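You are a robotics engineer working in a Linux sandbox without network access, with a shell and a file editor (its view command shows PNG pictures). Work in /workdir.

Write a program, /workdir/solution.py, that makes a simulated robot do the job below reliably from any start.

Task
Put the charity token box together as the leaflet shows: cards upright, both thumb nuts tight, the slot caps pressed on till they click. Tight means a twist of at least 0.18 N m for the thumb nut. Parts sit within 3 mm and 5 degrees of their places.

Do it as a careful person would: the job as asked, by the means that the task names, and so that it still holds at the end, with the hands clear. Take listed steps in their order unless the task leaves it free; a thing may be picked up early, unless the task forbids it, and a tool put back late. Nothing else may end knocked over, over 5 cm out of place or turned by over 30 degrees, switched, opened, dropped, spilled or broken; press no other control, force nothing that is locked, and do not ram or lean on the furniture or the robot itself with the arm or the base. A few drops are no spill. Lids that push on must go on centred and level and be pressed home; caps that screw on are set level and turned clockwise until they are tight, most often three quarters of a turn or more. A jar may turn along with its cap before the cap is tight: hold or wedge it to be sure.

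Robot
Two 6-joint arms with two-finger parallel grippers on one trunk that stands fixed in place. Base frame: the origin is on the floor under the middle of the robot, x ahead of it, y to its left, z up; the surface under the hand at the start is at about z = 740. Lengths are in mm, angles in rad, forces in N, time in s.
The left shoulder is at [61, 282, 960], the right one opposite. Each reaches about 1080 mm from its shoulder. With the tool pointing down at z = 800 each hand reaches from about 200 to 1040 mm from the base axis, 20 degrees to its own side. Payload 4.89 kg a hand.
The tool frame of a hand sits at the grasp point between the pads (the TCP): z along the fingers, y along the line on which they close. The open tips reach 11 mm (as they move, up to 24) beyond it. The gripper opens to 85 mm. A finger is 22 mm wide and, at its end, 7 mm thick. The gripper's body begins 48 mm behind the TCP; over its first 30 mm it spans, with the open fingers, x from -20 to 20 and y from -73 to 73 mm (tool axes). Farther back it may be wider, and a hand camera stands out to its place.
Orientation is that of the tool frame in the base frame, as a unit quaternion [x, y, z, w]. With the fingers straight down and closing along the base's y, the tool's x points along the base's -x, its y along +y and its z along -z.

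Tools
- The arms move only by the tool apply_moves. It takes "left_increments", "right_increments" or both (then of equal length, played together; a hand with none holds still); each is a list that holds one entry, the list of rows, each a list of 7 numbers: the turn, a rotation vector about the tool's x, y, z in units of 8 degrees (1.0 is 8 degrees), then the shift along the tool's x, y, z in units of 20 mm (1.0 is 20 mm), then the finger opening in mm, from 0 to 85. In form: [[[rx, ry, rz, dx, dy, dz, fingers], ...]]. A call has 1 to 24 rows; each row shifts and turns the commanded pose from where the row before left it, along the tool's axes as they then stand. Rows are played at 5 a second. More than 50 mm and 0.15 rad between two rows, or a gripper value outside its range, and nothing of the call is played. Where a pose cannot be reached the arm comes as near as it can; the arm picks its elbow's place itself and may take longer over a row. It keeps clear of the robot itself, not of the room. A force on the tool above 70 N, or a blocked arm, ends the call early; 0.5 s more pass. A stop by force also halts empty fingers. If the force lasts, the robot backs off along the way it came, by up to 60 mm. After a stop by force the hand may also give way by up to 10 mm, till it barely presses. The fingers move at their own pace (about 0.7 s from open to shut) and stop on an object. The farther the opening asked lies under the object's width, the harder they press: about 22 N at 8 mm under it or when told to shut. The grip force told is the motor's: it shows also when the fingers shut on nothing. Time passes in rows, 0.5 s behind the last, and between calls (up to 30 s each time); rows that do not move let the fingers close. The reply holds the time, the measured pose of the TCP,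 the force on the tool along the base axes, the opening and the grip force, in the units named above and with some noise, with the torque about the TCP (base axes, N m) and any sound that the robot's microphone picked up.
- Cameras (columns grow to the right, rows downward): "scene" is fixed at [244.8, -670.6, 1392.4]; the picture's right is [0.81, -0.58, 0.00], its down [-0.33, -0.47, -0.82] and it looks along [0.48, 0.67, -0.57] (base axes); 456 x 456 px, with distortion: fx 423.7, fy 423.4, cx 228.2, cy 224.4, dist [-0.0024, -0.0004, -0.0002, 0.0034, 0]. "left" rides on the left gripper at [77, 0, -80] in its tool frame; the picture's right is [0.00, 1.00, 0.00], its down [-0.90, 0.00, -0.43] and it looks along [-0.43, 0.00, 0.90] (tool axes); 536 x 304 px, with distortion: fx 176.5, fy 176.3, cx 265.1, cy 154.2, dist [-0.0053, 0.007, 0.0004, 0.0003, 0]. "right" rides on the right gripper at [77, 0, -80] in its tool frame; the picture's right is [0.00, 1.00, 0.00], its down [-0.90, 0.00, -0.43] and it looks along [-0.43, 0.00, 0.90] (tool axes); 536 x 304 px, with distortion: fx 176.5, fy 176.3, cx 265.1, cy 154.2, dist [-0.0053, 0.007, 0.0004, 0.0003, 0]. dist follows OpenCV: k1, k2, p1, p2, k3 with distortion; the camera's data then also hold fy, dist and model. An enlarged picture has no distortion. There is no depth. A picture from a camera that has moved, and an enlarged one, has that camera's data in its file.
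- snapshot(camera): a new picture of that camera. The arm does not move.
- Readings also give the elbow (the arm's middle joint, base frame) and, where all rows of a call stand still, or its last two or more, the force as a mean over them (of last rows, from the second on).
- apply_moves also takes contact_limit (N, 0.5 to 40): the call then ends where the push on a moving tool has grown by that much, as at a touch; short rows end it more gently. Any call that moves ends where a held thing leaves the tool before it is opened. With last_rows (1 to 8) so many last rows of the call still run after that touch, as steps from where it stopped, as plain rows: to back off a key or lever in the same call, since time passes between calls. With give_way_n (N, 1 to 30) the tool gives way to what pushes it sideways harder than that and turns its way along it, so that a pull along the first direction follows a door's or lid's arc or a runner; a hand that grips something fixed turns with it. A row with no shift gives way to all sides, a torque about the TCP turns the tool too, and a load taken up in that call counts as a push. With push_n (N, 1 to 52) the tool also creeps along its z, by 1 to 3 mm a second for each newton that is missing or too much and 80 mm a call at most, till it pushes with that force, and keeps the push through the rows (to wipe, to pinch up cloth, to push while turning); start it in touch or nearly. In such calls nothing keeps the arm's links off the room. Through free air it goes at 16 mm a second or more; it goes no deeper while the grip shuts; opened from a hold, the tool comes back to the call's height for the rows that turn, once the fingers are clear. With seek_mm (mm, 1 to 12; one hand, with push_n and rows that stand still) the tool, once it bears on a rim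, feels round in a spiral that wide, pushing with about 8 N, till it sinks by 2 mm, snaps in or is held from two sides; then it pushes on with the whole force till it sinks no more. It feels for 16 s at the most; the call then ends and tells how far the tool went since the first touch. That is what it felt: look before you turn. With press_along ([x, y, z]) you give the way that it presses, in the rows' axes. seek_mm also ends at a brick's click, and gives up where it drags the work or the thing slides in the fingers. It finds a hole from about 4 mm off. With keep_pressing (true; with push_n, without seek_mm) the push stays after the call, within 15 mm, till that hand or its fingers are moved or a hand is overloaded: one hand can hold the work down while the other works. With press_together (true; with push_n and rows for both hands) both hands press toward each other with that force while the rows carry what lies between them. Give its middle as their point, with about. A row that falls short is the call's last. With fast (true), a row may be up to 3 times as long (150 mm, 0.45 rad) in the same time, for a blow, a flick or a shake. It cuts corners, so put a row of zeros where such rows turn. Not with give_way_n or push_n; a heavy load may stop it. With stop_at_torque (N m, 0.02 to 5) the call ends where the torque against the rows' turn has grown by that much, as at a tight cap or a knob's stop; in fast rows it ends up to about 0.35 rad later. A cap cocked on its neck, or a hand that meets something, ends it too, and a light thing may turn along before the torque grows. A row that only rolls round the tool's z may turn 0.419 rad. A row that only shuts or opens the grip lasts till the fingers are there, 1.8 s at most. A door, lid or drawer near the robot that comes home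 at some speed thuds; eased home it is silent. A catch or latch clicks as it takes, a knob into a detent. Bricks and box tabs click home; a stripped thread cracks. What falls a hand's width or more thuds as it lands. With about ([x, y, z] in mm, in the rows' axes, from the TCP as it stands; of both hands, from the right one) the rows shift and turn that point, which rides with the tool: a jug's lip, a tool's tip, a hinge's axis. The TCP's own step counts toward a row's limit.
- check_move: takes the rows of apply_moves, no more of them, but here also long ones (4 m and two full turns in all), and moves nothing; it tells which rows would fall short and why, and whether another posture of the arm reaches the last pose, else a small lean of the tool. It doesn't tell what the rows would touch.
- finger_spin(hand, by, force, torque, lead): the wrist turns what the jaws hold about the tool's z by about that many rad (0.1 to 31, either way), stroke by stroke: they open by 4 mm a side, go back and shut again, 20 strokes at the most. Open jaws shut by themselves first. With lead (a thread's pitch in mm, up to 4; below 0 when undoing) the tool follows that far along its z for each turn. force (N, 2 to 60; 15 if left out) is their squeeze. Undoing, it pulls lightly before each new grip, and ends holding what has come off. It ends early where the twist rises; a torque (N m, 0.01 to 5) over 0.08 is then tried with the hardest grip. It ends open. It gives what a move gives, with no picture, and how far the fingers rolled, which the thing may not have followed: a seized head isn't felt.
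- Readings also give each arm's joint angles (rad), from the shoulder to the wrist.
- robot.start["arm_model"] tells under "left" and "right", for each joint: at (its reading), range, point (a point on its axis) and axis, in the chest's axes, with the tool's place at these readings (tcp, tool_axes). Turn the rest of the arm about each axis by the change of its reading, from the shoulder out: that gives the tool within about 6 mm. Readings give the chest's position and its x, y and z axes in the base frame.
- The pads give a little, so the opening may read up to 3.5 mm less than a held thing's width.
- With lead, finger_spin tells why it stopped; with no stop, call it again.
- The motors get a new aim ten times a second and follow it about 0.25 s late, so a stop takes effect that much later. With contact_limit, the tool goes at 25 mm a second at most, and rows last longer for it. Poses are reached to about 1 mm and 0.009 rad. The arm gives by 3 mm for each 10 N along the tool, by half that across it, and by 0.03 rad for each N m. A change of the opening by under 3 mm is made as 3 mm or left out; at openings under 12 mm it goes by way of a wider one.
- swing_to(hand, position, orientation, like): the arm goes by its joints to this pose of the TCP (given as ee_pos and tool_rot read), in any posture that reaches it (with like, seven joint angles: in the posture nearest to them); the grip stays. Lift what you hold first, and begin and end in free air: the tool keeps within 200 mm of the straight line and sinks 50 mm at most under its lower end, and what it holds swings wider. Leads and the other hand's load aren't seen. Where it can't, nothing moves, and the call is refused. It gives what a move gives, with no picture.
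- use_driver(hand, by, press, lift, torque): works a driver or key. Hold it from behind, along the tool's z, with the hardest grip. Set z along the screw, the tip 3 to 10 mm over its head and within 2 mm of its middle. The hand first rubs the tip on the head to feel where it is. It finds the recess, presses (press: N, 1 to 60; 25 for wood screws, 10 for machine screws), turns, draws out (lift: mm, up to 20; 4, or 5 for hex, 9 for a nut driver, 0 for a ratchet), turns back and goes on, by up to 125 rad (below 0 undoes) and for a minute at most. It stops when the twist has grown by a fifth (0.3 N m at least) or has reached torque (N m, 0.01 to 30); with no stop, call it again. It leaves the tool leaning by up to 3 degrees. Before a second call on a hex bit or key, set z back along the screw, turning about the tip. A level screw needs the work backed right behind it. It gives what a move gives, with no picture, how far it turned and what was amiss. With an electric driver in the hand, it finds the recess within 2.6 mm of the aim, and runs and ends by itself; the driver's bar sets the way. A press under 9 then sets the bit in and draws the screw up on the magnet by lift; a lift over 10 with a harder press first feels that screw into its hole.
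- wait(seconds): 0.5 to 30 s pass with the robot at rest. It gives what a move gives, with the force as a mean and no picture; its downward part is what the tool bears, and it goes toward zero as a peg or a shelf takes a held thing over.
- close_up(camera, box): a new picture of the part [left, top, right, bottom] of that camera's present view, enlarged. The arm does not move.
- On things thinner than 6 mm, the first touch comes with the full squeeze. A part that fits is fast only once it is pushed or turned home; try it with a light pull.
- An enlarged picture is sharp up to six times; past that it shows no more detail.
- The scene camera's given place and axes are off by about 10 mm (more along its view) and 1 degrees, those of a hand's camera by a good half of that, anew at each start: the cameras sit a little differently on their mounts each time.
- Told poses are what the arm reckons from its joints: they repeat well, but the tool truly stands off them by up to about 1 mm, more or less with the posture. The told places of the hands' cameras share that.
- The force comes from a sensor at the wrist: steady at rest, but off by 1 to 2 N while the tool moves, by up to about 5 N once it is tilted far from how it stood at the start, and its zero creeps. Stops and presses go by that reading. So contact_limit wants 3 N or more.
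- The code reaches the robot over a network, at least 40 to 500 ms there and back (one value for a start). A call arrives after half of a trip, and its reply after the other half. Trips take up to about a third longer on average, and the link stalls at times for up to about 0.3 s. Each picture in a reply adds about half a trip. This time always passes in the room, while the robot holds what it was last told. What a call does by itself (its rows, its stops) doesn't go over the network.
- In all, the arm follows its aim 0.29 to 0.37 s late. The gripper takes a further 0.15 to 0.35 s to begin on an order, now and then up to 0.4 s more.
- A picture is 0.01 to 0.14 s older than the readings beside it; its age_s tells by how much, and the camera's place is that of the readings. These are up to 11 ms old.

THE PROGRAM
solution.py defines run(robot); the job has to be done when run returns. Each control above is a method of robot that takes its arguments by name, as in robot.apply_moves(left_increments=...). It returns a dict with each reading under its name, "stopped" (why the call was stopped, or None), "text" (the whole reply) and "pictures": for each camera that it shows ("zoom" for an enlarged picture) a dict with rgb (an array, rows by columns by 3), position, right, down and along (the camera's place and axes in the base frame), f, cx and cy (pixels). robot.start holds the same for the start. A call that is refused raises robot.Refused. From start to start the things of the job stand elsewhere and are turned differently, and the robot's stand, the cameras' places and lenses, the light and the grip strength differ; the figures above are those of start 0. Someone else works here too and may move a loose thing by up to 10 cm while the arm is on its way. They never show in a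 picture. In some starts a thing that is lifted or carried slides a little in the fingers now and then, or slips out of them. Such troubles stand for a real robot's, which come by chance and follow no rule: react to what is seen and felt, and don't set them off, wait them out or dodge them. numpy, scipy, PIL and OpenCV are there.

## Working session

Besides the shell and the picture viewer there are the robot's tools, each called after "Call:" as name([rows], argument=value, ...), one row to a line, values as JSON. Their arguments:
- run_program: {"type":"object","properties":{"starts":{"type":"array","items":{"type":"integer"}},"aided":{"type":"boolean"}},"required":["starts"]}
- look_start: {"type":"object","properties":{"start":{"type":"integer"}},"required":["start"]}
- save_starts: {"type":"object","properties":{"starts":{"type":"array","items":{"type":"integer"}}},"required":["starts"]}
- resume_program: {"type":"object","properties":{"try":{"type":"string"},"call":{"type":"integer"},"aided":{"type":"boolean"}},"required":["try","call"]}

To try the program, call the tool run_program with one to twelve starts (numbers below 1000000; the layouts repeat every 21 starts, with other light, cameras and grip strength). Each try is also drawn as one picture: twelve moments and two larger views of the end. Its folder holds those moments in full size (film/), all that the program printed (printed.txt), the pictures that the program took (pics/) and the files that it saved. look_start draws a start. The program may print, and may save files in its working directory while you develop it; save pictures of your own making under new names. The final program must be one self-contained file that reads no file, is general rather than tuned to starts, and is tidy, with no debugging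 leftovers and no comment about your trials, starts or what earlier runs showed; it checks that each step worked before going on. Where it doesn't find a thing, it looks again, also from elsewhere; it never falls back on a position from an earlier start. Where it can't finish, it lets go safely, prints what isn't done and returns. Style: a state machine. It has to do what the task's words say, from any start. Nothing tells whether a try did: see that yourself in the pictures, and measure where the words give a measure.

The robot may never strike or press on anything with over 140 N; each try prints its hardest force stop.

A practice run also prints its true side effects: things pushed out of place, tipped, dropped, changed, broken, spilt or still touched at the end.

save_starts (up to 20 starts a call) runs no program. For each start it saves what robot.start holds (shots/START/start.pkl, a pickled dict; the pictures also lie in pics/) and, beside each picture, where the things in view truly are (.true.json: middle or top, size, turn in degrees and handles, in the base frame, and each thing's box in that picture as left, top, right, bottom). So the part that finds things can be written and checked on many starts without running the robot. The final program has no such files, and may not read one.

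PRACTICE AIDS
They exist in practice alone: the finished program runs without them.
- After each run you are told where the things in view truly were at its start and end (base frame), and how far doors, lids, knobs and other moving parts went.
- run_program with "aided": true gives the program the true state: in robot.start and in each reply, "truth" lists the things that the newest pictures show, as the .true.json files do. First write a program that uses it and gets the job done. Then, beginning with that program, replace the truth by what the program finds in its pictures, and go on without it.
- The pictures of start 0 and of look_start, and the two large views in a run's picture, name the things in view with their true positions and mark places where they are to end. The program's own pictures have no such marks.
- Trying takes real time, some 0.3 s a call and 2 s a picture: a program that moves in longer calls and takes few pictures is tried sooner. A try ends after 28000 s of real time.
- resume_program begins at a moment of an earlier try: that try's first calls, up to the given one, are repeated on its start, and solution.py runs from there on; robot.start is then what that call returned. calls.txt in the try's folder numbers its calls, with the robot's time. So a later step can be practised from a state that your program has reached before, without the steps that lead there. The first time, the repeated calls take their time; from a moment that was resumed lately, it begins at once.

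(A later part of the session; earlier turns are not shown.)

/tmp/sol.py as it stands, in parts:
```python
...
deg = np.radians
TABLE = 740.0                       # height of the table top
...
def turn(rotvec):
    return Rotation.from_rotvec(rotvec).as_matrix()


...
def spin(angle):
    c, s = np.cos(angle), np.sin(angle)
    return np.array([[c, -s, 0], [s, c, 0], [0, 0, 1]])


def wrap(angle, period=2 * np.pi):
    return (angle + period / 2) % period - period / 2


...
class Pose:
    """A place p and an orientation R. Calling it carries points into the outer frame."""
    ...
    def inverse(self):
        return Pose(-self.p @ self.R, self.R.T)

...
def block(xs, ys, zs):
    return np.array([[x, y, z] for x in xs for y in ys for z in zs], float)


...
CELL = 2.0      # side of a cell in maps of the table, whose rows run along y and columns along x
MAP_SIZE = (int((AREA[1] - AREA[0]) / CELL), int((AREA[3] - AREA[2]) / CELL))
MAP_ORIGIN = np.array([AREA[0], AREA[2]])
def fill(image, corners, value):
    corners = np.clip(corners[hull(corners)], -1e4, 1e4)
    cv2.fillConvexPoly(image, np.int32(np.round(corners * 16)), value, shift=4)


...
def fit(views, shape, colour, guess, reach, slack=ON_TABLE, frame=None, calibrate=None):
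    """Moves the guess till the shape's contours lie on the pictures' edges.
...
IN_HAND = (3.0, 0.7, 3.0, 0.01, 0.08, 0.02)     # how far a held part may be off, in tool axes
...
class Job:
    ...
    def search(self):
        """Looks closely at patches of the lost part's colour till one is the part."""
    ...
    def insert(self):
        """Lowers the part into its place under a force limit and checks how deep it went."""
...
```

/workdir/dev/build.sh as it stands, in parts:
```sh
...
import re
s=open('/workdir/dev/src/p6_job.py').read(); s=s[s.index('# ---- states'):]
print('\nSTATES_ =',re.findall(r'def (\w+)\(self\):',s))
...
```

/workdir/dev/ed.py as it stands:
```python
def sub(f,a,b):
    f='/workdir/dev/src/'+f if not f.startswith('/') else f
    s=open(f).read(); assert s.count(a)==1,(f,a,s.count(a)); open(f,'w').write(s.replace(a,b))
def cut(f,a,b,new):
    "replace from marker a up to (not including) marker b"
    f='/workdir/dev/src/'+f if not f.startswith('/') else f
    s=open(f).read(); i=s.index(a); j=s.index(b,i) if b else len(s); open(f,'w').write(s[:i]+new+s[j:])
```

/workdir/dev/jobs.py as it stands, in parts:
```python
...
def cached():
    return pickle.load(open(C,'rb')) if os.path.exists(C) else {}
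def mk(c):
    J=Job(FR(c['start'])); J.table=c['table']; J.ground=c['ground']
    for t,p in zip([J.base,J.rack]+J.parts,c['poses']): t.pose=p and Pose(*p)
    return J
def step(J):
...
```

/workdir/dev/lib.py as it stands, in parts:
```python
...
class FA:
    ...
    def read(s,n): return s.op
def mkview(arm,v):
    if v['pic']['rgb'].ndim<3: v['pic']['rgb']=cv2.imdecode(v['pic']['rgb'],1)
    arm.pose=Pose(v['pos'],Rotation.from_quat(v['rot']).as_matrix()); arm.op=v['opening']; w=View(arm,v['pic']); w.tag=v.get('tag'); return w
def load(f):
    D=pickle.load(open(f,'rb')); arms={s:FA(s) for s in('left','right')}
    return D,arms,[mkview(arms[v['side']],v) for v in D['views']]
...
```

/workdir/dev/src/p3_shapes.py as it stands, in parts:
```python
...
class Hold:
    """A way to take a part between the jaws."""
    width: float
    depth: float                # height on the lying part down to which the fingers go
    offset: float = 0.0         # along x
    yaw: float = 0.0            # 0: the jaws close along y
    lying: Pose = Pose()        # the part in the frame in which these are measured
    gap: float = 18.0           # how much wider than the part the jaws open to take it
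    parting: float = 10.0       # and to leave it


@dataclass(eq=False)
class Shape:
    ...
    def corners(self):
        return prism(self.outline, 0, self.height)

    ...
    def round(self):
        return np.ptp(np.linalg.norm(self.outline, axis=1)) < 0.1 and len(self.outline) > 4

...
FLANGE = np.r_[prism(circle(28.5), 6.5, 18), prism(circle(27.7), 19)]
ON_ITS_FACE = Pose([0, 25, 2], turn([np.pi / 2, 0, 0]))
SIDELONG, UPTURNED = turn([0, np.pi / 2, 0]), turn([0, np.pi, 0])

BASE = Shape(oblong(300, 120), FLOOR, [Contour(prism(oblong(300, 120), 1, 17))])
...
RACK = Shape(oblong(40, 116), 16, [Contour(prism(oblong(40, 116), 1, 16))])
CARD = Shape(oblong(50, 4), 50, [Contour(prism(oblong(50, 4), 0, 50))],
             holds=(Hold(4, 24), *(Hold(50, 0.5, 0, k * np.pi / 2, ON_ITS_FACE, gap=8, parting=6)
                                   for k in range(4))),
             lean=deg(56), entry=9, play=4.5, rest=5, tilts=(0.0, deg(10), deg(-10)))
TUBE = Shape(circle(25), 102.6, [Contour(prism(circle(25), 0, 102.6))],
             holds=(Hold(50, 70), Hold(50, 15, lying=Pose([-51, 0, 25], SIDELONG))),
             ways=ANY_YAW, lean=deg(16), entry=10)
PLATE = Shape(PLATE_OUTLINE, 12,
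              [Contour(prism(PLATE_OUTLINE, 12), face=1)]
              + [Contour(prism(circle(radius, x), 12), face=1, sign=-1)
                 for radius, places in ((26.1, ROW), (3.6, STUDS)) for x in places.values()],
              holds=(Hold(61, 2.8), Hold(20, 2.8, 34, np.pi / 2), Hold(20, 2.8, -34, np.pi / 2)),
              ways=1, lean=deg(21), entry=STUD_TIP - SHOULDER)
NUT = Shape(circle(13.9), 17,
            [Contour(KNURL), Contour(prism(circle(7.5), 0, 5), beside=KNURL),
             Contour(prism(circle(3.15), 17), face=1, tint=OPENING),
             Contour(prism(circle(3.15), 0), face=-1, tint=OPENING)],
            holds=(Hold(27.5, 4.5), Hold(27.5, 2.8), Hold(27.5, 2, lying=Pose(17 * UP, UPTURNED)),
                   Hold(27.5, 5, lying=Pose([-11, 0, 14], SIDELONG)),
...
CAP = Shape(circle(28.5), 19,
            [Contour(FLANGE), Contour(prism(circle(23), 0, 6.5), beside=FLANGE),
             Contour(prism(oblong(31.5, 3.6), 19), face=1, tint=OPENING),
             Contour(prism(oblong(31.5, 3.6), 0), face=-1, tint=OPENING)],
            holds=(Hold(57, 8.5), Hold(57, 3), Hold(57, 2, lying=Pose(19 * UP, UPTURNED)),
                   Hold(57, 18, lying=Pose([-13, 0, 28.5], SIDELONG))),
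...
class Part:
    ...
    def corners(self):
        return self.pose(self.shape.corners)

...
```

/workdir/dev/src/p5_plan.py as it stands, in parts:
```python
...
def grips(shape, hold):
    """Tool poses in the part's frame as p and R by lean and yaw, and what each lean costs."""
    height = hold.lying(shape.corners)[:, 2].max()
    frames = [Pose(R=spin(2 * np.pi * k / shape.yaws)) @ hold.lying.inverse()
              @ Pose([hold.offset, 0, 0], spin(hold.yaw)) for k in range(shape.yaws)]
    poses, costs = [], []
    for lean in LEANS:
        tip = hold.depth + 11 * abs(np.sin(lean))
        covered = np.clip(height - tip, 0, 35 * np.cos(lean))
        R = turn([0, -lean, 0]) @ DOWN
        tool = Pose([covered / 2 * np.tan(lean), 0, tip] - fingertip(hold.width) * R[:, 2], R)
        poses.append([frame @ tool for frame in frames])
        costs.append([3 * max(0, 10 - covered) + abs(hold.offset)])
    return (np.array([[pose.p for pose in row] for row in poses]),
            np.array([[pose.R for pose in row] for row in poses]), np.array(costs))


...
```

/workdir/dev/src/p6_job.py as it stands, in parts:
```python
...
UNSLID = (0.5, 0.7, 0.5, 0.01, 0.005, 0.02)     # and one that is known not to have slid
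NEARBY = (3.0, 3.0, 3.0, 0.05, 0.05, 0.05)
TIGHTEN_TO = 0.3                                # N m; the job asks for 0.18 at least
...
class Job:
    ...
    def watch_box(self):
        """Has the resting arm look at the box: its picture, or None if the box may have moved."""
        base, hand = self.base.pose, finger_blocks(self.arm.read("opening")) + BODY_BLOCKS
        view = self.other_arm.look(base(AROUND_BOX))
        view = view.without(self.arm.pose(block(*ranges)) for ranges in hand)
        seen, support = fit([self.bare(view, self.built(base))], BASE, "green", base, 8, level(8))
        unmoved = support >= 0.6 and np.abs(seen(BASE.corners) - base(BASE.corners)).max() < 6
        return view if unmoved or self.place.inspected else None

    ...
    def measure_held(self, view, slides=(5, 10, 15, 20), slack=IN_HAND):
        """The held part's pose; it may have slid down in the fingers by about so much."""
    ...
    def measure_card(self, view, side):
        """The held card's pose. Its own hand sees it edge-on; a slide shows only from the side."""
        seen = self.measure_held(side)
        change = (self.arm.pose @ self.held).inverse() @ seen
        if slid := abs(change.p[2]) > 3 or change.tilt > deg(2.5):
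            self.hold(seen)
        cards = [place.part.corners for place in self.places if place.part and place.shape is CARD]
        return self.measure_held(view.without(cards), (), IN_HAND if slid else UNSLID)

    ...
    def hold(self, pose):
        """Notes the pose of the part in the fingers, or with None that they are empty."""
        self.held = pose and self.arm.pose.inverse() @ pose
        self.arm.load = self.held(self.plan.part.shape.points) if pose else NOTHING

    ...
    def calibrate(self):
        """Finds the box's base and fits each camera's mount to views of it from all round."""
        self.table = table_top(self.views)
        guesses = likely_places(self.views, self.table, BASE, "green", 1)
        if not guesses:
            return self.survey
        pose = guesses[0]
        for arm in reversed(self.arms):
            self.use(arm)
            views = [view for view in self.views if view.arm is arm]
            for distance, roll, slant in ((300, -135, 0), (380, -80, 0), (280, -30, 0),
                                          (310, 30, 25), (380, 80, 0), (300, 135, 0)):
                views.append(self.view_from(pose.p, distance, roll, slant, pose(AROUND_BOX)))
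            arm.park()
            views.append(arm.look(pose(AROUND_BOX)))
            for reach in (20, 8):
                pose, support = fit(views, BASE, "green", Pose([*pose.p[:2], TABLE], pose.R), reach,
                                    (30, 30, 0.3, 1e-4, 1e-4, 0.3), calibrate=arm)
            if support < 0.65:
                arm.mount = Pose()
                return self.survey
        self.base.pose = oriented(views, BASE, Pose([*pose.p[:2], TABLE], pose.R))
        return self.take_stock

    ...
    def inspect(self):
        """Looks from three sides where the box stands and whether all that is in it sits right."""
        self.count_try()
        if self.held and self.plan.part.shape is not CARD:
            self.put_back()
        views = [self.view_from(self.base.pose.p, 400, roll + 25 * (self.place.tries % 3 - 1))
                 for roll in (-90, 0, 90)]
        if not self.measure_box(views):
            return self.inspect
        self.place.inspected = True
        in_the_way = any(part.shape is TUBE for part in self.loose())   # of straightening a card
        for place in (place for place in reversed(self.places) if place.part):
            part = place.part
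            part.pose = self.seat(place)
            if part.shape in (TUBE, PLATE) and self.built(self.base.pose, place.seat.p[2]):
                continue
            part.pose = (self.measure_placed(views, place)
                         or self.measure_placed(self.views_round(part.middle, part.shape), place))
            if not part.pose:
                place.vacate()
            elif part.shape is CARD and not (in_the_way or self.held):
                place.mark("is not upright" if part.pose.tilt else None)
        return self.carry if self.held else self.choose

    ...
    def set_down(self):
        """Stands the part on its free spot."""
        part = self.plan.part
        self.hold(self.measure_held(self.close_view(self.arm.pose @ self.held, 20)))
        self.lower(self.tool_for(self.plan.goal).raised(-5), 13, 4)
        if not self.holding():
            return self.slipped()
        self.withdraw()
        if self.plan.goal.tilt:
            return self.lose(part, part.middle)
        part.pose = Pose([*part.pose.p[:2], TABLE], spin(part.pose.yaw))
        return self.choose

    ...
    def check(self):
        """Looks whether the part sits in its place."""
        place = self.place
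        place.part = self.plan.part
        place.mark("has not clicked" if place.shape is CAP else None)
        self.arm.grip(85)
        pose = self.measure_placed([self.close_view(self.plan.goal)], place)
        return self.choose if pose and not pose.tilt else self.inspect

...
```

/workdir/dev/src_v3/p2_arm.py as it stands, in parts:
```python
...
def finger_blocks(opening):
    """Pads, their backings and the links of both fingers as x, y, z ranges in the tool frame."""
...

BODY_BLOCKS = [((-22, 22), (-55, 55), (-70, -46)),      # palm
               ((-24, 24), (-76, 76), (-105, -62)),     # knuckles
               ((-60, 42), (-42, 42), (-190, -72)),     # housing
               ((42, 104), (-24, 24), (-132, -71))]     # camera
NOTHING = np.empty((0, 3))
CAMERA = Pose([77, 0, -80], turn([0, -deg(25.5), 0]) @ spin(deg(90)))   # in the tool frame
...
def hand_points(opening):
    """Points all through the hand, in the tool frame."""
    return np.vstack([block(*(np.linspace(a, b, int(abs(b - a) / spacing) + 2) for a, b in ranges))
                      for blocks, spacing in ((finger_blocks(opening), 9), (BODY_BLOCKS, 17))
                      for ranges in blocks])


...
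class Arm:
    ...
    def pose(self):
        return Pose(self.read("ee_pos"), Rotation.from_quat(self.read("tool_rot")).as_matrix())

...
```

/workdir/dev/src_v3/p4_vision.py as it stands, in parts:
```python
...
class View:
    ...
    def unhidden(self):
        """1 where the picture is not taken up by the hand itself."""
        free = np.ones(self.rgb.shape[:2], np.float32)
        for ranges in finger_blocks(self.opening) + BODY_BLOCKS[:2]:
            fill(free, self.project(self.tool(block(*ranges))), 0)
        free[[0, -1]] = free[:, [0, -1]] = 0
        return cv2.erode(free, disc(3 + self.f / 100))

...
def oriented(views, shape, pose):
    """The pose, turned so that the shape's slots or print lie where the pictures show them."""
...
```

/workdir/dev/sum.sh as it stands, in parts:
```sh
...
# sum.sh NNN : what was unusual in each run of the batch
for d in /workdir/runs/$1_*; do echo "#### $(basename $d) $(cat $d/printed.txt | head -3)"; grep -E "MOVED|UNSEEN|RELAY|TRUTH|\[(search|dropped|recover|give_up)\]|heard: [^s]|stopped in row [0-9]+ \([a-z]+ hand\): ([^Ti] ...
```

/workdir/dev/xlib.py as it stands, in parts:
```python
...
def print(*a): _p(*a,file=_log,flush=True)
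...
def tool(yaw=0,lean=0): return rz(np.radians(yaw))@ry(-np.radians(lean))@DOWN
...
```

```bash
cd /workdir && awk '/== red card/,/== tube/' runs/023_start15/log.txt | awk '/\[insert\]/{print prev} /contact_limit|SOCKETS.*sup=0.[6-9]|\[inspect|\[check/{print} {prev=$0}' | sed "s/\['contact_limit'\]//; s/stopped in row/row/" | cut -c1-175 | head -75
```

```text
    #97 apply_moves t=178.8  p=[914.5, -263.9, 786.8] F=[0.8, -0.2, -0.2] T=[0.06, 0.2, 0.03] op=58.4 
    fit CARD red #101 sup=0.97 at=[834.65 -91.21 784.66] d=[0.1  0.31 0.39] r=[-0.06  0.01 -0.6 ] TRUE-est=[ 0.4 -1.8  0.3] yaw3.2 tilt0
    #104 apply_moves t=190.6  p=[816.1, -89.5, 810.4] F=[-1.0, -0.3, 1.3] T=[0.07, -0.06, 0.09] op=49.9 row 4 (right hand): TOUCH
    fit CARD red #107 sup=0.95 at=[834.71 -92.02 780.83] d=[-0.52  0.56 -0.28] r=[-0.22 -0.08 -0.12] TRUE-est=[ 0.2 -1.9  0.2] yaw3.5 tilt1
    #110 apply_moves t=196.7  p=[815.6, -90.4, 810.3] F=[-1.3, 0.3, 0.8] T=[0.06, -0.07, 0.07] op=49.9 row 4 (right hand): TOUCH
    fit CARD red #113 sup=0.99 at=[835.12 -92.5  780.03] d=[ 0.35 -0.32  0.43] r=[-0.01  0.04 -0.23] TRUE-est=[ 0.8 -1.7 -0. ] yaw3.4 tilt0
    #116 apply_moves t=202.8  p=[815.2, -89.9, 809.8] F=[-1.1, -0.6, 1.2] T=[0.08, -0.08, 0.05] op=49.9 row 4 (right hand): TOUCH
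    fit CARD red #119 sup=1.00 at=[835.9  -92.2  780.64] d=[0.17 0.17 0.35] r=[-0.17  0.01 -0.1 ] TRUE-est=[ 0.  -1.7  0.4] yaw2.5 tilt1
    #122 apply_moves t=208.8  p=[815.3, -89.6, 809.9] F=[-1.1, 0.1, 1.0] T=[0.01, -0.06, 0.04] op=49.9 row 4 (right hand): TOUCH
    fit CARD red #125 sup=1.00 at=[835.94 -91.61 781.52] d=[-0.13 -0.66 -0.08] r=[ 0.04 -0.02 -0.09] TRUE-est=[ 0.  -1.5  0.5] yaw3.3 tilt1
    #128 apply_moves t=215.0  p=[814.4, -89.0, 810.2] F=[-0.7, -0.2, 1.4] T=[0.05, -0.11, 0.04] op=49.9 row 5 (right hand): TOUCH
  [inspect] #129 t=216.1
    fit SOCKETS green #135 sup=0.86 at=[884.87 -27.82 740.  ] d=[ 0.22 -0.21  0.  ] r=[ 0.   -0.   -0.01] TRUE-est=[ 0.1 -0.2 -0.5] yaw-0.1 tilt0
    fit SOCKETS green #135 sup=0.86 at=[884.87 -27.82 740.  ] d=[-0. -0.  0.] r=[ 0. -0. -0.] TRUE-est=[ 0.1 -0.2 -0.5] yaw-0.1 tilt0
    fit SOCKETS green #135 sup=0.86 at=[884.87 -27.82 740.  ] d=[-1.13 -1.82  0.  ] r=[ 0.   -0.    1.08] TRUE-est=[ 0.1 -0.2 -0.5] yaw-0.1 tilt0
    fit SOCKETS green #135 sup=0.86 at=[884.87 -27.82 740.  ] d=[ 0.01 -0.01  0.  ] r=[ 0. -0. -0.] TRUE-est=[ 0.1 -0.2 -0.5] yaw-0.1 tilt0
    fit CARD red #139 sup=1.00 at=[836.06 -91.39 784.04] d=[-0.15  0.32  0.11] r=[-0.16 -0.03 -0.29] TRUE-est=[ 0.1 -1.6 -0. ] yaw2.4 tilt1
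    #142 apply_moves t=242.8  p=[816.3, -90.6, 810.8] F=[-1.1, 0.2, 1.4] T=[0.03, -0.08, 0.05] op=49.9 row 4 (right hand): TOUCH
    fit CARD red #145 sup=1.00 at=[836.04 -92.16 781.11] d=[-0.05 -0.26 -0.08] r=[-0.   -0.01 -0.38] TRUE-est=[-0.1 -1.  -0.1] yaw2.5 tilt1
    #148 apply_moves t=249.1  p=[815.2, -88.7, 809.2] F=[-0.6, -0.6, 1.3] T=[0.11, -0.12, 0.08] op=49.9 row 5 (right hand): TOUCH
    fit CARD red #151 sup=0.99 at=[834.81 -90.55 780.92] d=[-0.11  0.48 -0.05] r=[-0.3  -0.02 -0.02] TRUE-est=[-0.1 -1.6  0.1] yaw2.4 tilt1
    #154 apply_moves t=255.2  p=[814.3, -90.8, 810.4] F=[-0.8, 0.0, 1.4] T=[0.03, -0.08, 0.06] op=49.9 row 4 (right hand): TOUCH
    fit CARD red #157 sup=1.00 at=[835.17 -93.92 780.68] d=[ 0.12 -0.19 -0.14] r=[-0.08  0.02 -0.25] TRUE-est=[-0.3 -1.1  0.3] yaw1.8 tilt1
    #160 apply_moves t=261.4  p=[816.7, -89.2, 810.6] F=[-1.2, -0.4, 1.5] T=[0.07, -0.14, 0.1] op=49.9 row 4 (right hand): TOUCH
    fit CARD red #163 sup=1.00 at=[836.26 -91.26 780.36] d=[ 0.14  0.02 -0.19] r=[-0.13  0.03 -0.16] TRUE-est=[ 0.6 -1.7 -0.4] yaw1.4 tilt1
    #166 apply_moves t=267.6  p=[814.6, -88.5, 809.0] F=[-1.2, -0.3, 0.4] T=[0.07, -0.03, 0.06] op=49.9 row 5 (right hand): TOUCH
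  [inspect] #167 t=268.7
    fit SOCKETS green #173 sup=0.87 at=[884.8 -27.9 740. ] d=[-0.07 -0.08  0.  ] r=[ 0.   -0.    0.03] TRUE-est=[ 0.2 -0.1 -0.5] yaw-0.1 tilt0
    fit SOCKETS green #173 sup=0.87 at=[884.8  -27.91 740.  ] d=[-0. -0.  0.] r=[ 0. -0. -0.] TRUE-est=[ 0.2 -0.1 -0.5] yaw-0.1 tilt0
    fit SOCKETS green #173 sup=0.87 at=[884.8 -27.9 740. ] d=[ 0.8 -1.9  0. ] r=[ 0.  -0.   1.1] TRUE-est=[ 0.2 -0.1 -0.5] yaw-0.1 tilt0
    fit SOCKETS green #173 sup=0.87 at=[884.8  -27.91 740.  ] d=[-0. -0.  0.] r=[ 0. -0. -0.] TRUE-est=[ 0.2 -0.1 -0.5] yaw-0.1 tilt0
    fit CARD red #177 sup=1.00 at=[835.3  -91.94 784.74] d=[-0.19 -0.21  0.35] r=[-0.   -0.04  0.15] TRUE-est=[ 0.6 -1.   0.3] yaw1.9 tilt1
    #180 apply_moves t=295.5  p=[816.0, -91.2, 810.4] F=[-0.4, -0.5, 1.1] T=[0.07, -0.08, 0.1] op=49.9 row 5 (right hand): TOUCH
    fit CARD red #183 sup=1.00 at=[836.22 -93.45 781.13] d=[-0.54 -0.07  0.09] r=[-0.08 -0.09  0.11] TRUE-est=[-0.1 -1.4 -0.1] yaw1.3 tilt1
    #186 apply_moves t=301.6  p=[814.9, -89.4, 809.5] F=[-0.9, -0.2, 0.2] T=[0.05, -0.07, 0.07] op=49.9 row 4 (right hand): TOUCH
    fit CARD red #189 sup=1.00 at=[835.53 -91.54 780.83] d=[-0.18 -0.01 -0.07] r=[-0.03 -0.04 -0.3 ] TRUE-est=[-0.3 -1.3  0.2] yaw1.6 tilt1
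    #192 apply_moves t=307.7  p=[813.8, -90.1, 810.5] F=[-0.8, -0.3, 1.1] T=[0.05, -0.13, 0.1] op=49.9 row 4 (right hand): TOUCH
    fit CARD red #195 sup=1.00 at=[835.03 -92.53 780.35] d=[0.08 0.31 0.17] r=[-0.16  0.   -0.12] TRUE-est=[-0.1 -1.4 -0.3] yaw1.0 tilt0
    #198 apply_moves t=313.8  p=[815.4, -90.0, 810.0] F=[-1.0, -0.1, 0.5] T=[0.08, -0.13, 0.09] op=49.9 row 4 (right hand): TOUCH
    fit CARD red #201 sup=1.00 at=[835.8  -92.77 780.8 ] d=[-0.2  -0.22  0.04] r=[-0.01 -0.04 -0.1 ] TRUE-est=[ 0.1 -1.4  0.2] yaw1.4 tilt0
    #204 apply_moves t=320.0  p=[814.7, -88.2, 809.3] F=[-0.3, -0.7, 1.0] T=[0.11, -0.07, 0.09] op=49.9 row 5 (right hand): TOUCH
  [inspect] #205 t=321.1
    fit SOCKETS green #211 sup=0.82 at=[884.88 -27.94 740.  ] d=[ 0.08 -0.03  0.  ] r=[ 0.   -0.   -0.03] TRUE-est=[ 0.1 -0.1 -0.5] yaw-0.1 tilt0
    fit SOCKETS green #211 sup=0.82 at=[884.88 -27.95 740.  ] d=[-0.   -0.01  0.  ] r=[ 0. -0. -0.] TRUE-est=[ 0.1 -0.1 -0.5] yaw-0.1 tilt0
    fit SOCKETS green #211 sup=0.82 at=[884.88 -27.94 740.  ] d=[-1.12 -1.94  0.  ] r=[ 0.   -0.    1.07] TRUE-est=[ 0.1 -0.1 -0.5] yaw-0.1 tilt0
    fit SOCKETS green #211 sup=0.82 at=[884.88 -27.95 740.  ] d=[-0.   -0.01  0.  ] r=[ 0. -0. -0.] TRUE-est=[ 0.1 -0.1 -0.5] yaw-0.1 tilt0
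    fit CARD red #215 sup=1.00 at=[835.68 -93.15 784.02] d=[ 0.27 -0.23  0.12] r=[ 0.04  0.03 -0.23] TRUE-est=[-0.7 -1.  -0. ] yaw0.7 tilt0
    #218 apply_moves t=347.9  p=[815.0, -89.6, 809.5] F=[-0.6, 0.4, 1.1] T=[0.13, -0.03, 0.14] op=49.9 row 5 (right hand): TOUCH
    fit CARD red #221 sup=0.99 at=[835.34 -93.34 780.61] d=[-0.02  0.3  -0.03] r=[-0.18 -0.01 -0.05] TRUE-est=[-0.4 -1.5  0.4] yaw1.0 tilt1
    #224 apply_moves t=354.2  p=[815.5, -88.5, 809.4] F=[-0.7, -0.3, 0.2] T=[0.07, -0.06, 0.09] op=49.9 row 5 (right hand): TOUCH
    fit CARD red #227 sup=1.00 at=[836.33 -90.62 781.12] d=[-0.06 -0.08  0.09] r=[-0.08 -0.02  0.11] TRUE-est=[-0.3 -1.3 -0.1] yaw0.9 tilt1
    #230 apply_moves t=360.4  p=[814.1, -89.0, 809.3] F=[-0.6, -0.6, 0.2] T=[0.12, -0.05, 0.11] op=49.9 row 5 (right hand): TOUCH
    fit CARD red #233 sup=1.00 at=[834.05 -92.21 781.1 ] d=[-0.17  0.1   0.2 ] r=[-0.03 -0.05 -0.18] TRUE-est=[-1.  -0.9 -0.1] yaw0.8 tilt1
    #236 apply_moves t=366.7  p=[815.6, -90.8, 810.5] F=[-0.7, -0.3, 1.2] T=[0.03, -0.11, 0.08] op=49.9 row 4 (right hand): TOUCH
    fit CARD red #239 sup=1.00 at=[836.12 -92.37 781.08] d=[-0.35 -0.04 -0.09] r=[-0.02 -0.07 -0.02] TRUE-est=[-0.1 -1.6 -0.1] yaw0.2 tilt1
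    #242 apply_moves t=374.0  p=[814.4, -87.7, 800.6] F=[-0.4, -0.1, 1.5] T=[-0.02, -0.08, 0.03] op=49.9 row 9 (right hand): TOUCH
  [check] #244 t=377.2
  [inspect] #246 t=378.7
    fit SOCKETS green #252 sup=0.86 at=[884.74 -27.85 740.  ] d=[-0.14  0.1   0.  ] r=[0.   0.   0.01] TRUE-est=[ 0.3 -0.1 -0.5] yaw-0.1 tilt0
    fit SOCKETS green #252 sup=0.86 at=[884.74 -27.86 740.01] d=[-0. -0.  0.] r=[ 0.  0. -0.] TRUE-est=[ 0.3 -0.1 -0.5] yaw-0.1 tilt0
    fit SOCKETS green #252 sup=0.86 at=[884.74 -27.85 740.  ] d=[0.74 0.15 0.  ] r=[0.   0.   1.08] TRUE-est=[ 0.3 -0.1 -0.5] yaw-0.1 tilt0
    fit SOCKETS green #252 sup=0.86 at=[884.74 -27.86 740.01] d=[ 0. -0.  0.] r=[0. 0. 0.] TRUE-est=[ 0.3 -0.1 -0.5] yaw-0.1 tilt0
    #260 apply_moves t=408.7  p=[835.7, 309.4, 830.2] F=[0.3, 1.0, 0.4] T=[-0.14, 0.04, 0.02] op=68.5 
    #267 apply_moves t=422.6  p=[740.8, -100.1, 830.5] F=[0.1, 0.2, 1.0] T=[0.02, -0.02, 0.02] op=49.9 row 7 (left hand): TOUCH
```

```bash
cd /workdir && grep -E "^== (blue|red|yellow) card.* w 50" runs/0{19,20,21,22,23}*/log.txt | cut -c6-130; grep -E "^== red card" runs/02[123]_start{15,36,57,78}/log.txt 2>/dev/null | cut -c6-130; cd dev; cat > s4.py <<'E'
"edge-held card: how to measure it"
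import sys; sys.path.insert(0,'/workdir/dev')
from lib import *
from collections import defaultdict
E=defaultdict(list)
for d in sorted(glob.glob('/workdir/runs/02[0123]*')+glob.glob('/workdir/runs/019*')):
    if not __import__('re').search(r'== \w+ card.* w 50',open(d+'/log.txt').read()): continue
    D=pickle.load(open(d+'/data.pkl','rb')); arms={s:FA(s) for s in('left','right')}
    for s,(p,R) in D['mounts'].items(): arms[s].mount=Pose(p,R)
    V=lambda k: mkview(arms[D['views'][k]['side']],D['views'][k]); n=0; done=set()
    for f in D['fits']:
        k=f['views'][-1]; v=D['views'][k]
        if f['shape']!='CARD' or f['state']!='align' or abs(v['opening']-50)>3 or k in done: continue
        done.add(k); n+=1
        if n>3: break
        t=[t for t in v['truth'] if t['name']==f['colour']+' cause card']
        if not t: continue
        t=t[0]; own,side=V(k),V(k-1); g=Pose(*f['guess']); fr=own.tool@Pose([0,0,10]); o=[]
        W=(3,.7,3,.05,.08,.05)
        for name,vs,sl in (('guess',[],W),('own',[own],IN_HAND),('ownW',[own],W),('bothW',[own,side],W)):
            p,s=fit(vs,CARD,f['colour'],g,4,sl,fr)
            e=np.r_[(t['centre']-p(CARD.middle))[:2],np.degrees(wrap(deg(t['yaw'])-p.yaw,np.pi)),np.degrees(p.tilt)-t['tilt']]; E[name].append(e); o.append(f"{name} {e.round(1)}")
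        print(d[-11:],*o)
for k,v in E.items(): print(k,np.sqrt(np.mean(np.square(v),0)))
E
python3 s4.py
```

```text
019_start6/log.txt:== red card from [734.9  -24.4  762.26] right lean 60/55 w 50 cost 133 cpu 0.0
020_start19/log.txt:== yellow card from [678.63 -35.56 742.  ] left lean 35/55 w 50 cost 157 cpu 0.1
021_start15/log.txt:== red card from [ 916.2 -243.5  745. ] right lean 35/35 w 50 cost 111 cpu 0.0
022_start13/log.txt:== blue card from [730.9  152.59 758.02] left lean 44/35 w 50 cost 123 cpu 0.0
022_start13/log.txt:== red card from [734.87  18.51 758.6 ] left lean 48/35 w 50 cost 127 cpu 0.0
022_start15/log.txt:== red card from [ 916.61 -243.6   745.  ] right lean 35/35 w 50 cost 111 cpu 0.0
022_start36/log.txt:== red card from [ 916.1  -244.73  745.  ] right lean 35/35 w 50 cost 111 cpu 0.0
022_start4/log.txt:== yellow card from [749.57 -32.25 758.59] right lean 48/35 w 50 cost 127 cpu 0.0
022_start9/log.txt:== blue card from [831.21  47.07 758.61] left lean 48/35 w 50 cost 78 cpu 0.0
022_start9/log.txt:== blue card from [740.49  46.03 742.  ] left lean 35/55 w 50 cost 120 cpu 0.0
023_start15/log.txt:== red card from [ 915.83 -243.86  745.  ] right lean 35/35 w 50 cost 111 cpu 0.0
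023_start36/log.txt:== red card from [ 915.74 -244.42  745.  ] right lean 45/45 w 50 cost 121 cpu 0.0
023_start57/log.txt:== red card from [ 916.55 -244.19  745.  ] right lean 35/35 w 50 cost 111 cpu 0.0
023_start78/log.txt:== red card from [ 915.33 -244.2   745.  ] right lean 50/50 w 50 cost 101 cpu 0.0
021_start15/log.txt:== red card from [ 916.2 -243.5  745. ] right lean 35/35 w 50 cost 111 cpu 0.0
022_start15/log.txt:== red card from [ 916.61 -243.6   745.  ] right lean 35/35 w 50 cost 111 cpu 0.0
023_start15/log.txt:== red card from [ 915.83 -243.86  745.  ] right lean 35/35 w 50 cost 111 cpu 0.0
022_start36/log.txt:== red card from [ 916.1  -244.73  745.  ] right lean 35/35 w 50 cost 111 cpu 0.0
023_start36/log.txt:== red card from [ 915.74 -244.42  745.  ] right lean 45/45 w 50 cost 121 cpu 0.0
023_start57/log.txt:== red card from [ 916.55 -244.19  745.  ] right lean 35/35 w 50 cost 111 cpu 0.0
023_start78/log.txt:== red card from [ 915.33 -244.2   745.  ] right lean 50/50 w 50 cost 101 cpu 0.0
020_start19 guess [-0.2 -0.1  0.6  0.1] own [-2.   0.4  0.6  0.7] ownW [-2.   0.4  0.5  0.7] bothW [-1.8  0.4  1.1  0.3]
021_start15 guess [ 0.3 -2.3  0.9  0.3] own [-0.3 -1.4  0.8  1. ] ownW [-0.2 -1.5  1.3  1.3] bothW [ 0.5 -1.6  1.3  2.6]
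021_start15 guess [ 0.2 -0.9  1.4  0.1] own [-0.1 -1.   1.2  1.2] ownW [-0.  -0.9  0.7  1.3] bothW [ 0.5 -1.   0.7  2.4]
022_start13 guess [ 0.2  0.6 -0.6 -1.6] own [-1.3  0.5 -0.5  0. ] ownW [-1.3  0.5 -0.4  0. ] bothW [-0.3  0.4 -0.1  1.8]
022_start13 guess [-0.  -0.6 -0.6 -1.7] own [-1.7 -0.4 -0.5  1. ] ownW [-1.5 -0.4  0.   1.3] bothW [-0.7 -0.5  0.2  2.6]
022_start13 guess [ 0.2 -0.4 -0.7  0.7] own [-0.5  0.  -0.5  1.3] ownW [-0.6 -0.1  0.1  1.2] bothW [-0.2 -0.1  0.2  1.7]
022_start15 guess [ 0.5 -1.4  1.9 -0.7] own [ 0.  -1.   1.7 -0.8] ownW [ 0.  -1.   1.6 -0.7] bothW [ 0.8 -1.1  1.5  1.2]
022_start36 guess [-1.1 -0.4 -0.5  0.2] own [-0.6 -0.4 -0.5  2.7] ownW [-0.7 -0.4 -0.2  2.5] bothW [-1.  -0.4 -0.2  1.7]
/022_start4 guess [-1.6 -0.3  2.4 -2.9] own [-1.  -0.3  2.  -2.4] ownW [-1.  -0.2  1.  -2.4] bothW [-0.8 -0.2  1.1 -2.6]
/022_start4 guess [-0.7  0.3  2.3 -1.7] own [-0.7  0.4  2.2 -1.7] ownW [-1.1  0.4  1.6 -1.3] bothW [-0.5  0.5  1.7 -0.9]
/022_start4 guess [-0.1 -0.3  2.2 -1.8] own [-0.4 -0.5  2.  -1.1] ownW [-0.5 -0.4  1.3 -1. ] bothW [-0.2 -0.4  1.3 -1.8]
/022_start9 guess [-2.  -0.4 -3.9 -2.7] own [-1.4  0.5 -3.7 -2.4] ownW [-1.   0.3 -2.1 -2.2] bothW [ 0.2  0.3 -1.8 -0.8]
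/022_start9 guess [-1.8  0.2 -4.2 -3.4] own [ 0.   0.4 -4.3 -2.8] ownW [ 0.   0.3 -3.3 -2.6] bothW [ 0.8  0.1 -2.8 -2.3]
/022_start9 guess [-1.3  0.5 -3.7 -2.8] own [-0.1  0.7 -3.6 -2.6] ownW [-0.1  0.5 -2.7 -2.1] bothW [ 0.7  0.4 -2.3 -1. ]
023_start15 guess [ 0.6 -1.4  3.7  0.2] own [-0.  -1.8  3.1  0.1] ownW [ 0.1 -1.7  1.6  0.8] bothW [ 1.  -1.8  1.8  2.8]
023_start15 guess [ 0.5 -1.4  3.8 -0.7] own [ 0.2 -1.9  3.4 -0.2] ownW [ 0.1 -1.8  1.6  0. ] bothW [ 0.7 -1.9  1.9  1.3]
023_start15 guess [ 0.8 -1.9  3.6  0.3] own [ 0.8 -1.7  3.4  0.4] ownW [ 0.8 -1.7  2.6  0.8] bothW [ 1.5 -1.8  2.6  2.5]
023_start36 guess [ 0.4 -1.  -0.5 -1. ] own [-1.1 -0.3 -0.6 -0.6] ownW [-1.1 -0.3  0.  -0.5] bothW [-0.8 -0.3 -0.3 -0.3]
023_start36 guess [ 0.5  0.6  0.1 -0.8] own [-0.5  0.5 -0.  -0.5] ownW [-0.5  0.5 -0.  -0.6] bothW [-0.7  0.5 -0.1 -0.6]
023_start57 guess [-0.9 -1.1  0.7  0.3] own [-1.2 -0.1  1.   0.9] ownW [-0.8 -0.2  2.1  1.7] bothW [-0.5 -0.2  2.1  2.2]
023_start78 guess [-1.4  0.3  0.   0.2] own [-0.9 -0.2 -0.   0.4] ownW [-0.9 -0.2 -0.4  0.4] bothW [-0.4 -0.1 -0.8  0.7]
guess [0.92 0.98 2.31 1.55]
own [0.9  0.87 2.16 1.46]
ownW [0.87 0.85 1.54 1.42]
bothW [0.82 0.89 1.5  1.81]
```

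```bash
cd /workdir/dev && python3 - <<'E'
from ed import *
cut('p2_arm.py', "BODY_BLOCKS = [", "NOTHING = ", '''def body_blocks(opening):
    """The rest of the hand in the same form."""
    w = 66 + opening / 8.5
    return [((-22, 22), (-55, 55), (-70, -46)),     # palm
            ((-24, 24), (-w, w), (-105, -62)),      # knuckles
            ((-60, 42), (-42, 42), (-190, -72)),    # housing
            ((42, 104), (-24, 24), (-132, -71))]    # camera


''')
sub('p2_arm.py', "(BODY_BLOCKS, 17))", "(body_blocks(opening), 17))")
sub('p2_arm.py', """    return np.vstack([block(*(np.linspace(a, b, int(abs(b - a) / spacing) + 2) for a, b in ranges))
                      for blocks, spacing in""", """    return np.vstack([block(*(np.linspace(a, b, int(abs(b - a) / step) + 2) for a, b in ranges))
                      for blocks, step in""")
sub('p4_vision.py', "BODY_BLOCKS[:2]", "body_blocks(85)[:2]")
sub('p6_job.py', 'finger_blocks(self.arm.read("opening")) + BODY_BLOCKS', 'finger_blocks(self.arm.read("opening")) + body_blocks(85)')
sub('p3_shapes.py', """    parting: float = 10.0       # and to leave it
""", """    parting: float = 10.0       # and to leave it
    cost: float = 0.0           # how much it is avoided
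""")
sub('p3_shapes.py', """             holds=(Hold(4, 24), *(Hold(50, 0.5, 0, k * np.pi / 2, ON_ITS_FACE, gap=8, parting=6)
                                   for k in range(4))),
""", """             holds=(BY_ITS_FACES, *(Hold(50, 0.5, 0, yaw, ON_ITS_FACE, gap=8, parting=6, cost=200)
                                    for yaw in deg([0, 90, 180, 270]))),
""")
sub('p3_shapes.py', "ON_ITS_FACE = Pose([0, 25, 2], turn([np.pi / 2, 0, 0]))\n", "BY_ITS_FACES, ON_ITS_FACE = Hold(4, 24), Pose([0, 25, 2], turn([np.pi / 2, 0, 0]))\n")
sub('p3_shapes.py', "holds=(Hold(61, 2.8), Hold(20, 2.8, 34, np.pi / 2), Hold(20, 2.8, -34, np.pi / 2)),", "holds=(Hold(61, 2.8), *(Hold(20, 2.8, x, np.pi / 2, cost=34) for x in (34, -34))),")
sub('p5_plan.py', "+ abs(hold.offset)])", "+ hold.cost])")
sub('p6_job.py', """NEARBY = (""", """ASKEW = (3.0, 0.7, 3.0, 0.05, 0.08, 0.05)       # and a fallen card, taken by its edges
NEARBY = (""")
sub('p6_job.py', """        seen = self.measure_held(side)
""", """        if self.plan.hold is not BY_ITS_FACES:
            return self.measure_held(view, slack=ASKEW)
        seen = self.measure_held(side)
""")
sub('p6_job.py', 'if part.pose.tilt else None)', 'if part.pose.tilt > deg(5) else None)')
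sub('p6_job.py', 'if pose and not pose.tilt else', 'if pose and pose.tilt < deg(5) else')
sub('p6_job.py', 'if self.plan.goal.tilt:', 'if self.plan.goal.tilt > deg(5):')
sub('p6_job.py', "self.base.pose = oriented(views, BASE, Pose([*pose.p[:2], TABLE], pose.R))", "self.base.pose = oriented(views, BASE, Pose([*pose.p[:2], TABLE], spin(pose.yaw)))")
E
cat t2.py | head -30; python3 jobs.py '/workdir/runs/02[0123]*/data.pkl'; cat > t6.py <<'E'
"plans for all cached layouts"
import sys; sys.path.insert(0,'/workdir/dev')
from jobs import *
from multiprocessing import Pool
K=cached()
def one(n):
    J=mk(K[n]); o=''
    for i in range(24):
        p,s=step(J); o+=s+('E' if p and p.part.shape is CARD and p.hold.width>4 else 'H' if p and p.hold.width==20 else '')
        if not p: break
    return f'{n}{o}'
for r in Pool(4).imap(one,sorted(K)): print(r)
E
python3 t6.py; nproc
```

```text
"offline: detection on the stored surveys, then the plans for the whole job"
import sys; sys.path.insert(0,'/workdir/dev')
from lib import *
class FR:
    def __init__(s,start): s.start=start
def job(f):
    D,arms,V=load(f)
    M=D.get('mounts') or pickle.load(open(f.replace('data','mount'),'rb'))
    for s,(p,R) in M.items(): arms[s].mount=Pose(p,R)
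    J=Job(FR(D['start'])); J.views=[v for v in V if v.tag=='survey'] or V[:8]
    J.table=table_top(J.views); p=find(J.views,J.table,BASE,'green')[0]
    J.base.pose=Pose(p.p,spin(wrap(p.yaw+np.pi/2,np.pi)-np.pi/2)); J.take_stock(); return J
def put(J,arm,tool,op):
    J.link.reading=dict(J.link.reading,**{arm.side+'_ee_pos':tool.p,arm.side+'_tool_rot':Rotation.from_matrix(tool.R).as_quat(),arm.side+'_opening':op})
if __name__=='__main__':
  ims=[]
  for f in sorted(glob.glob(sys.argv[1])):
    t0=time.time(); J=job(f)
    print(f"{f[5:16]} {time.time()-t0:.1f}s base {np.degrees(J.base.pose.yaw):.0f} missing {[p.colour for p in J.parts+[J.rack] if not p.pose]}"); out=''
    im=cv2.cvtColor(np.uint8(np.where(J.table,230,120)-(J.relief(None).heights-TABLE)**.5*12),cv2.COLOR_GRAY2RGB)
    while True:
        t0=time.time(); st=J.choose()
        if st.__name__!='locate': out+=' => '+st.__name__; break
        p=J.plan; t=p.part.pose@p.grip; lean=np.degrees(lean_of(t.R)); J.arm=p.arm
        put(J,p.arm,t,p.hold.width); J.hold(p.part.pose)
        r=J.relief(p.part).low_route(p.arm,J.tool_for(p.goal).raised(p.part.shape.entry*bool(p.place)+18)); h=[q(p.arm.load)[:,2].min()-TABLE for q in r]; J.hold(None)
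        for q,z in zip(r,h): cv2.circle(im,tuple(int(c) for c in cells(q.p)[::-1]),2,(0,160,0) if z<60 else (230,140,0) if z<100 else (255,0,0),-1)
        out+=f" {p.place.name.split()[-1][:2] if p.place else 'RELAY'}{'' if p.place else ':'+p.part.colour+str(p.goal.p[:2].astype(int))}{p.arm.side[0].upper()}{lean:.0f}({p.cost:.0f},h{max(h):.0f}{',%.0fs'%(time.time()-t0) if time.time()-t0>3 else ''})"
        if p.place: p.place.part=p.part; p.place.done=True
        p.part.pose=p.goal@p.turn
[0, 1, 2, 3, 4, 5, 6, 7, 8, 9, 10, 11, 12, 13, 14, 15, 16, 17, 18, 19]
0 carR0(15) carR5(14) carR0(9) tubL0(7) tubL0(8) tubL0(8) plaL0(35) nutL0(19) nutR0(19) capL0(12) capR5(19) capR0(8) => finish
1 carR0(10) carR0(8) carR5(18) tubL0(8) tubL10(20) RELAY:clear0L25(32) tubL0(8) RELAY:white0L0(50)H plaR15(51) nutL0(20) nutR0(19) capR15(31) capR5(14) capR0(8) => finish
2 carR0(13) carR0(9) carR5(20) tubL0(7) tubL0(8) tubL0(8) RELAY:white0L0(45)H plaL15(46) nutL0(20) RELAY:black0R20(35) nutR0(19) capR15(32) capL0(20) capR0(12) => finish
3 carR0(14) carR0(9) carR0(9) tubL10(17) tubL0(12) tubL0(9) RELAY:white0L0(44)H plaR0(25) nutL0(20) nutR0(18) RELAY:blue0R30(43) capL0(8) capR0(8) capR0(8) => finish
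4 carR0(13) carR0(8) carR0(9) tubR0(8) tubL0(7) tubL0(8) plaL5(63) nutL0(19) nutR0(19) capR0(9) capR0(8) capR0(8) => finish
5 carL10(23) carL15(25) carL0(13) tubL0(7) tubL0(8) tubL0(9) plaL0(24) nutL0(19) nutL0(21) capL15(32) RELAY:yellow0R25(33) capL0(8) RELAY:red0L30(46) capL0(9) => finish
6 carR0(14) carR0(8) carR0(13) tubL0(7) tubL0(7) tubL0(8) plaL5(60) nutL0(20) RELAY:black0R5(20) nutR0(19) capL5(15) capR0(7) capR0(9) => finish
7 carR0(14) carR0(8) carR10(23) RELAY:red0R30(47) tubR0(8) tubL10(18) RELAY:clear0L20(30) tubL0(11) plaL20(81) nutL0(20) RELAY:black0R30(47) nutR0(19) capR5(14) capR0(9) capR0(8) => finish
8 carR20(29) carR0(12) carR0(9) RELAY:black0L30(49) tubL0(9) tubL0(9) RELAY:clear0L25(32) tubL0(8) plaL20(91) nutL0(19) RELAY:black0R25(38) nutR0(22) capL10(27) capR15(35) capL5(16) => finish
9 carR0(14) carR0(9) carR20(33) tubL15(25) tubL10(20) RELAY:clear0L30(42) tubL5(13) RELAY:white0L0(50)H plaR10(42) nutL0(22) nutR0(20) capR15(30) capR5(16) capR15(56) => finish
10 carL0(16) carR0(9) carL20(33) tubL0(7) tubL0(7) tubL0(9) plaL0(23) nutL0(19) RELAY:black0R25(33) nutL0(19) capL5(18) capL0(7) capR5(23) => finish
11 carR0(10) carR0(9) carR15(28) tubL0(9) tubL0(7) tubL0(8) RELAY:white0L0(46)H plaL0(24) nutL0(19) RELAY:black0R25(40) nutR0(19) capR10(23) capR0(11) capR0(9) => finish
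12 carR0(9) carR0(8) carR10(18) tubL0(7) tubL0(8) tubL5(14) plaR15(48) nutL0(19) nutR0(34) capR0(10) capR0(8) capR0(7) => finish
13 carR0(10) carR0(9) carR0(9) tubL0(7) tubL0(7) tubL0(7) plaL0(48) nutL0(19) RELAY:black0R10(19) nutR0(19) capL0(8) capR0(9) capR0(9) => finish
14 carR0(10) carR0(8) carR0(12) RELAY:black0L0(10) tubL0(7) tubL0(8) tubL5(17) plaL0(48) nutL0(19) nutR0(19) capR10(22) capR0(11) capR0(7) => finish
15 carR0(18) carR0(9) carR0(21) RELAY:clear0L0(7,3s) tubR0(8) tubL15(25) RELAY:clear0L20(31) tubL10(19) RELAY:white0R50(97) plaR15(88) nutL0(26) nutR0(19) capR15(34) capR10(32) capR0(13) => finish
16 carR0(9) carR0(8) carL40(55) tubL0(7) tubL0(7) tubL0(7) plaL15(48) nutL0(19) nutR0(18) capR0(10) capR0(7) capR10(25) => finish
17 carR0(13) carR0(8) carR0(8) tubR0(8) tubL0(9) RELAY:clear0L35(44) tubL0(8) RELAY:white0L0(44)H plaL15(47) RELAY:black0R0(6) nutL0(19) RELAY:black0R50(80) nutR0(19) capL0(9) capR0(12) capR15(43) => finish
18 carR0(9) carR0(8) carR15(23) tubL10(17) tubL15(27) RELAY:clear0R25(35) tubL0(8) plaL5(31) nutL0(19) RELAY:black0R15(23) nutR0(19) capR5(15) capR0(9) capR0(9) => finish
19 carR0(13) carR0(9) carR5(14) tubL0(7) tubL0(8) tubL0(8) RELAY:white0L15(73)H plaL15(48) nutL0(19) nutR0(18) capR15(29) capR5(16) capR0(7) => finish
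2
```

```bash
cd /workdir/dev && cat > t7.py <<'E'
"plans for made-up layouts"
import sys; sys.path.insert(0,'/workdir/dev')
from jobs import *
from multiprocessing import Pool
K=cached()
def mask(t):
    m=np.zeros(MAP_SIZE[::-1],np.uint8); fill(m,(t.corners[:,:2]-MAP_ORIGIN)/CELL,1); return m>0
def make(seed):
    r=np.random.default_rng(seed); J=mk(K[seed%20]); y0=J.base.pose.p[1]
    J.base.pose=Pose([r.uniform(775,890),y0+r.uniform(-20,20),TABLE],spin(deg(r.uniform(-98,-82))))
    occ=mask(J.base)|(J.ground>TABLE)|~J.table
    rel=[J.rack.pose.inverse()@p.pose for p in J.parts[:3]]
    R={TUBE:(610,1090,-25,430),PLATE:(688,1010,90,260),RACK:(780,950,-300,-228),NUT:(635,1035,-440,150),CAP:(635,1040,-490,50)}
    for t in [J.rack,J.parts[6]]+J.parts[3:6]+J.parts[7:]:
        room=CELL*ndimage.distance_transform_edt(~occ); a=R[t.shape]; yaw0=t.pose.yaw
        for i in range(5000):
            t.pose=Pose([r.uniform(*a[:2]),y0+r.uniform(*a[2:]),TABLE],spin(np.sign(yaw0)*np.pi/2+deg(r.uniform(-35,35)) if t.shape is RACK else r.uniform(-np.pi,np.pi)))
            if room[mask(t)].min()>=26: break
        occ|=mask(t)
    J.parts[6].pose=oriented([],PLATE,J.parts[6].pose)
    for p,q in zip(J.parts,rel): p.pose=J.rack.pose@q
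    return J
def one(n):
    J=make(n); o=''
    for i in range(30):
        p,s=step(J); o+=s+('E' if p and p.part.shape is CARD and p.hold.width>4 else '')
        if not p: break
    return n,o
if __name__=='__main__':
    if len(sys.argv)<2:
        for n in K:
            J=mk(K[n]); T=[J.base,J.rack]+J.parts[3:]; M=[mask(t) for t in T]
            print(n,min(round((CELL*ndimage.distance_transform_edt(~m))[np.any(M[:i]+M[i+1:],0)].min()) for i,m in enumerate(M)),round((CELL*ndimage.distance_transform_edt(J.ground<=TABLE))[np.any(M,0)].min()),end='; ')
        sys.exit()
    ok=0
    for n,o in Pool(2).imap(one,eval(sys.argv[1])):
        if o.endswith('finish') and ')E' not in o: ok+=1
        else: print(n,o[:60]+' ...'+o[60:][-110:],flush=True)
    print('ok',ok)
E
python3 t7.py; echo; time timeout 560 python3 t7.py "range(120)"
```

```text
4 30 100; 5 30 149; 8 24 49; 12 32 140; 13 30 70; 19 34 71; 0 22 112; 2 18 62; 6 22 26; 14 22 112; 16 25 75; 1 18 108; 10 20 69; 9 26 124; 3 22 128; 11 22 86; 15 30 196; 18 18 61; 7 30 72; 17 24 75; 
4  carR0(14) carR0(10) carR0(10) tubR5(14) tubL15(23) tubL5(13 ...) => scan
7  carR0(14) carR0(9) carR0(9) tubR0(8) tubL5(17) => scan ...
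14  carR10(26) carR0(10) carR35(309)E tubL10(18) RELAY:clear0L2 ... tubL5(13) RELAY:clear0L30(37) tubL0(8) plaL5(72) nutL0(19) nutR0(24) capL0(9) capR15(33) capR10(23) => finish
24  carR0(15) carR0(10) carR0(10) tubR0(8) tubL0(7) tubL0(8) => ... scan
35  carR0(14) carR5(15) carR0(10) tubL15(26) RELAY:clear0L45(53 ...) tubL0(8) => scan
50  carR35(310)E => scan ...
51  carR10(25) carR0(9) carR0(10) tubR5(13) tubL10(18) tubL5(13 ...) => scan
60  carR0(28) => scan ...
70  carR20(36) carR35(310)E carR0(11) tubL0(7) tubL0(7) tubL0(9 ...) plaL0(25) nutL0(20) nutR0(26) capL0(8) RELAY:yellow0R35(45) capL0(9) capR10(30) => finish
73  carR5(22) carR35(310)E carR0(10) tubL0(7) tubL0(9) RELAY:cl ...Y:black0R0(7) nutL0(19) RELAY:black0R40(69) nutR0(19) RELAY:blue0R10(25) capL0(8) capL0(9) capR0(11) => finish
75  carR0(15) carR0(10) carR0(10) tubL5(15) RELAY:clear0L35(42) ... tubL0(8) => scan
82  carR35(62) carR20(31) carR35(310)E tubL5(12) tubL0(8) tubL0 ...L0(19) nutR0(23) RELAY:blue0R0(12) capL0(8) RELAY:yellow0R10(19) capL0(12) RELAY:red0R0(7) capL5(19) => finish
97  carR0(15) => scan ...
99  carR5(21) carR0(10) carR35(309)E tubL0(9) tubL0(8) RELAY:cl ...ck0R5(12) nutL0(19) RELAY:black0R10(22) nutR0(19) capR15(33) RELAY:yellow0R15(22) capL0(9) capR0(10) => finish
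106  carR15(29) carR0(10) carR0(10) tubR5(13) tubL10(19) tubL5(1 ...4) => scan
116  carR0(15) => scan ...
ok 104
real	5m46.023s
user	11m21.090s
sys	0m3.356s
```

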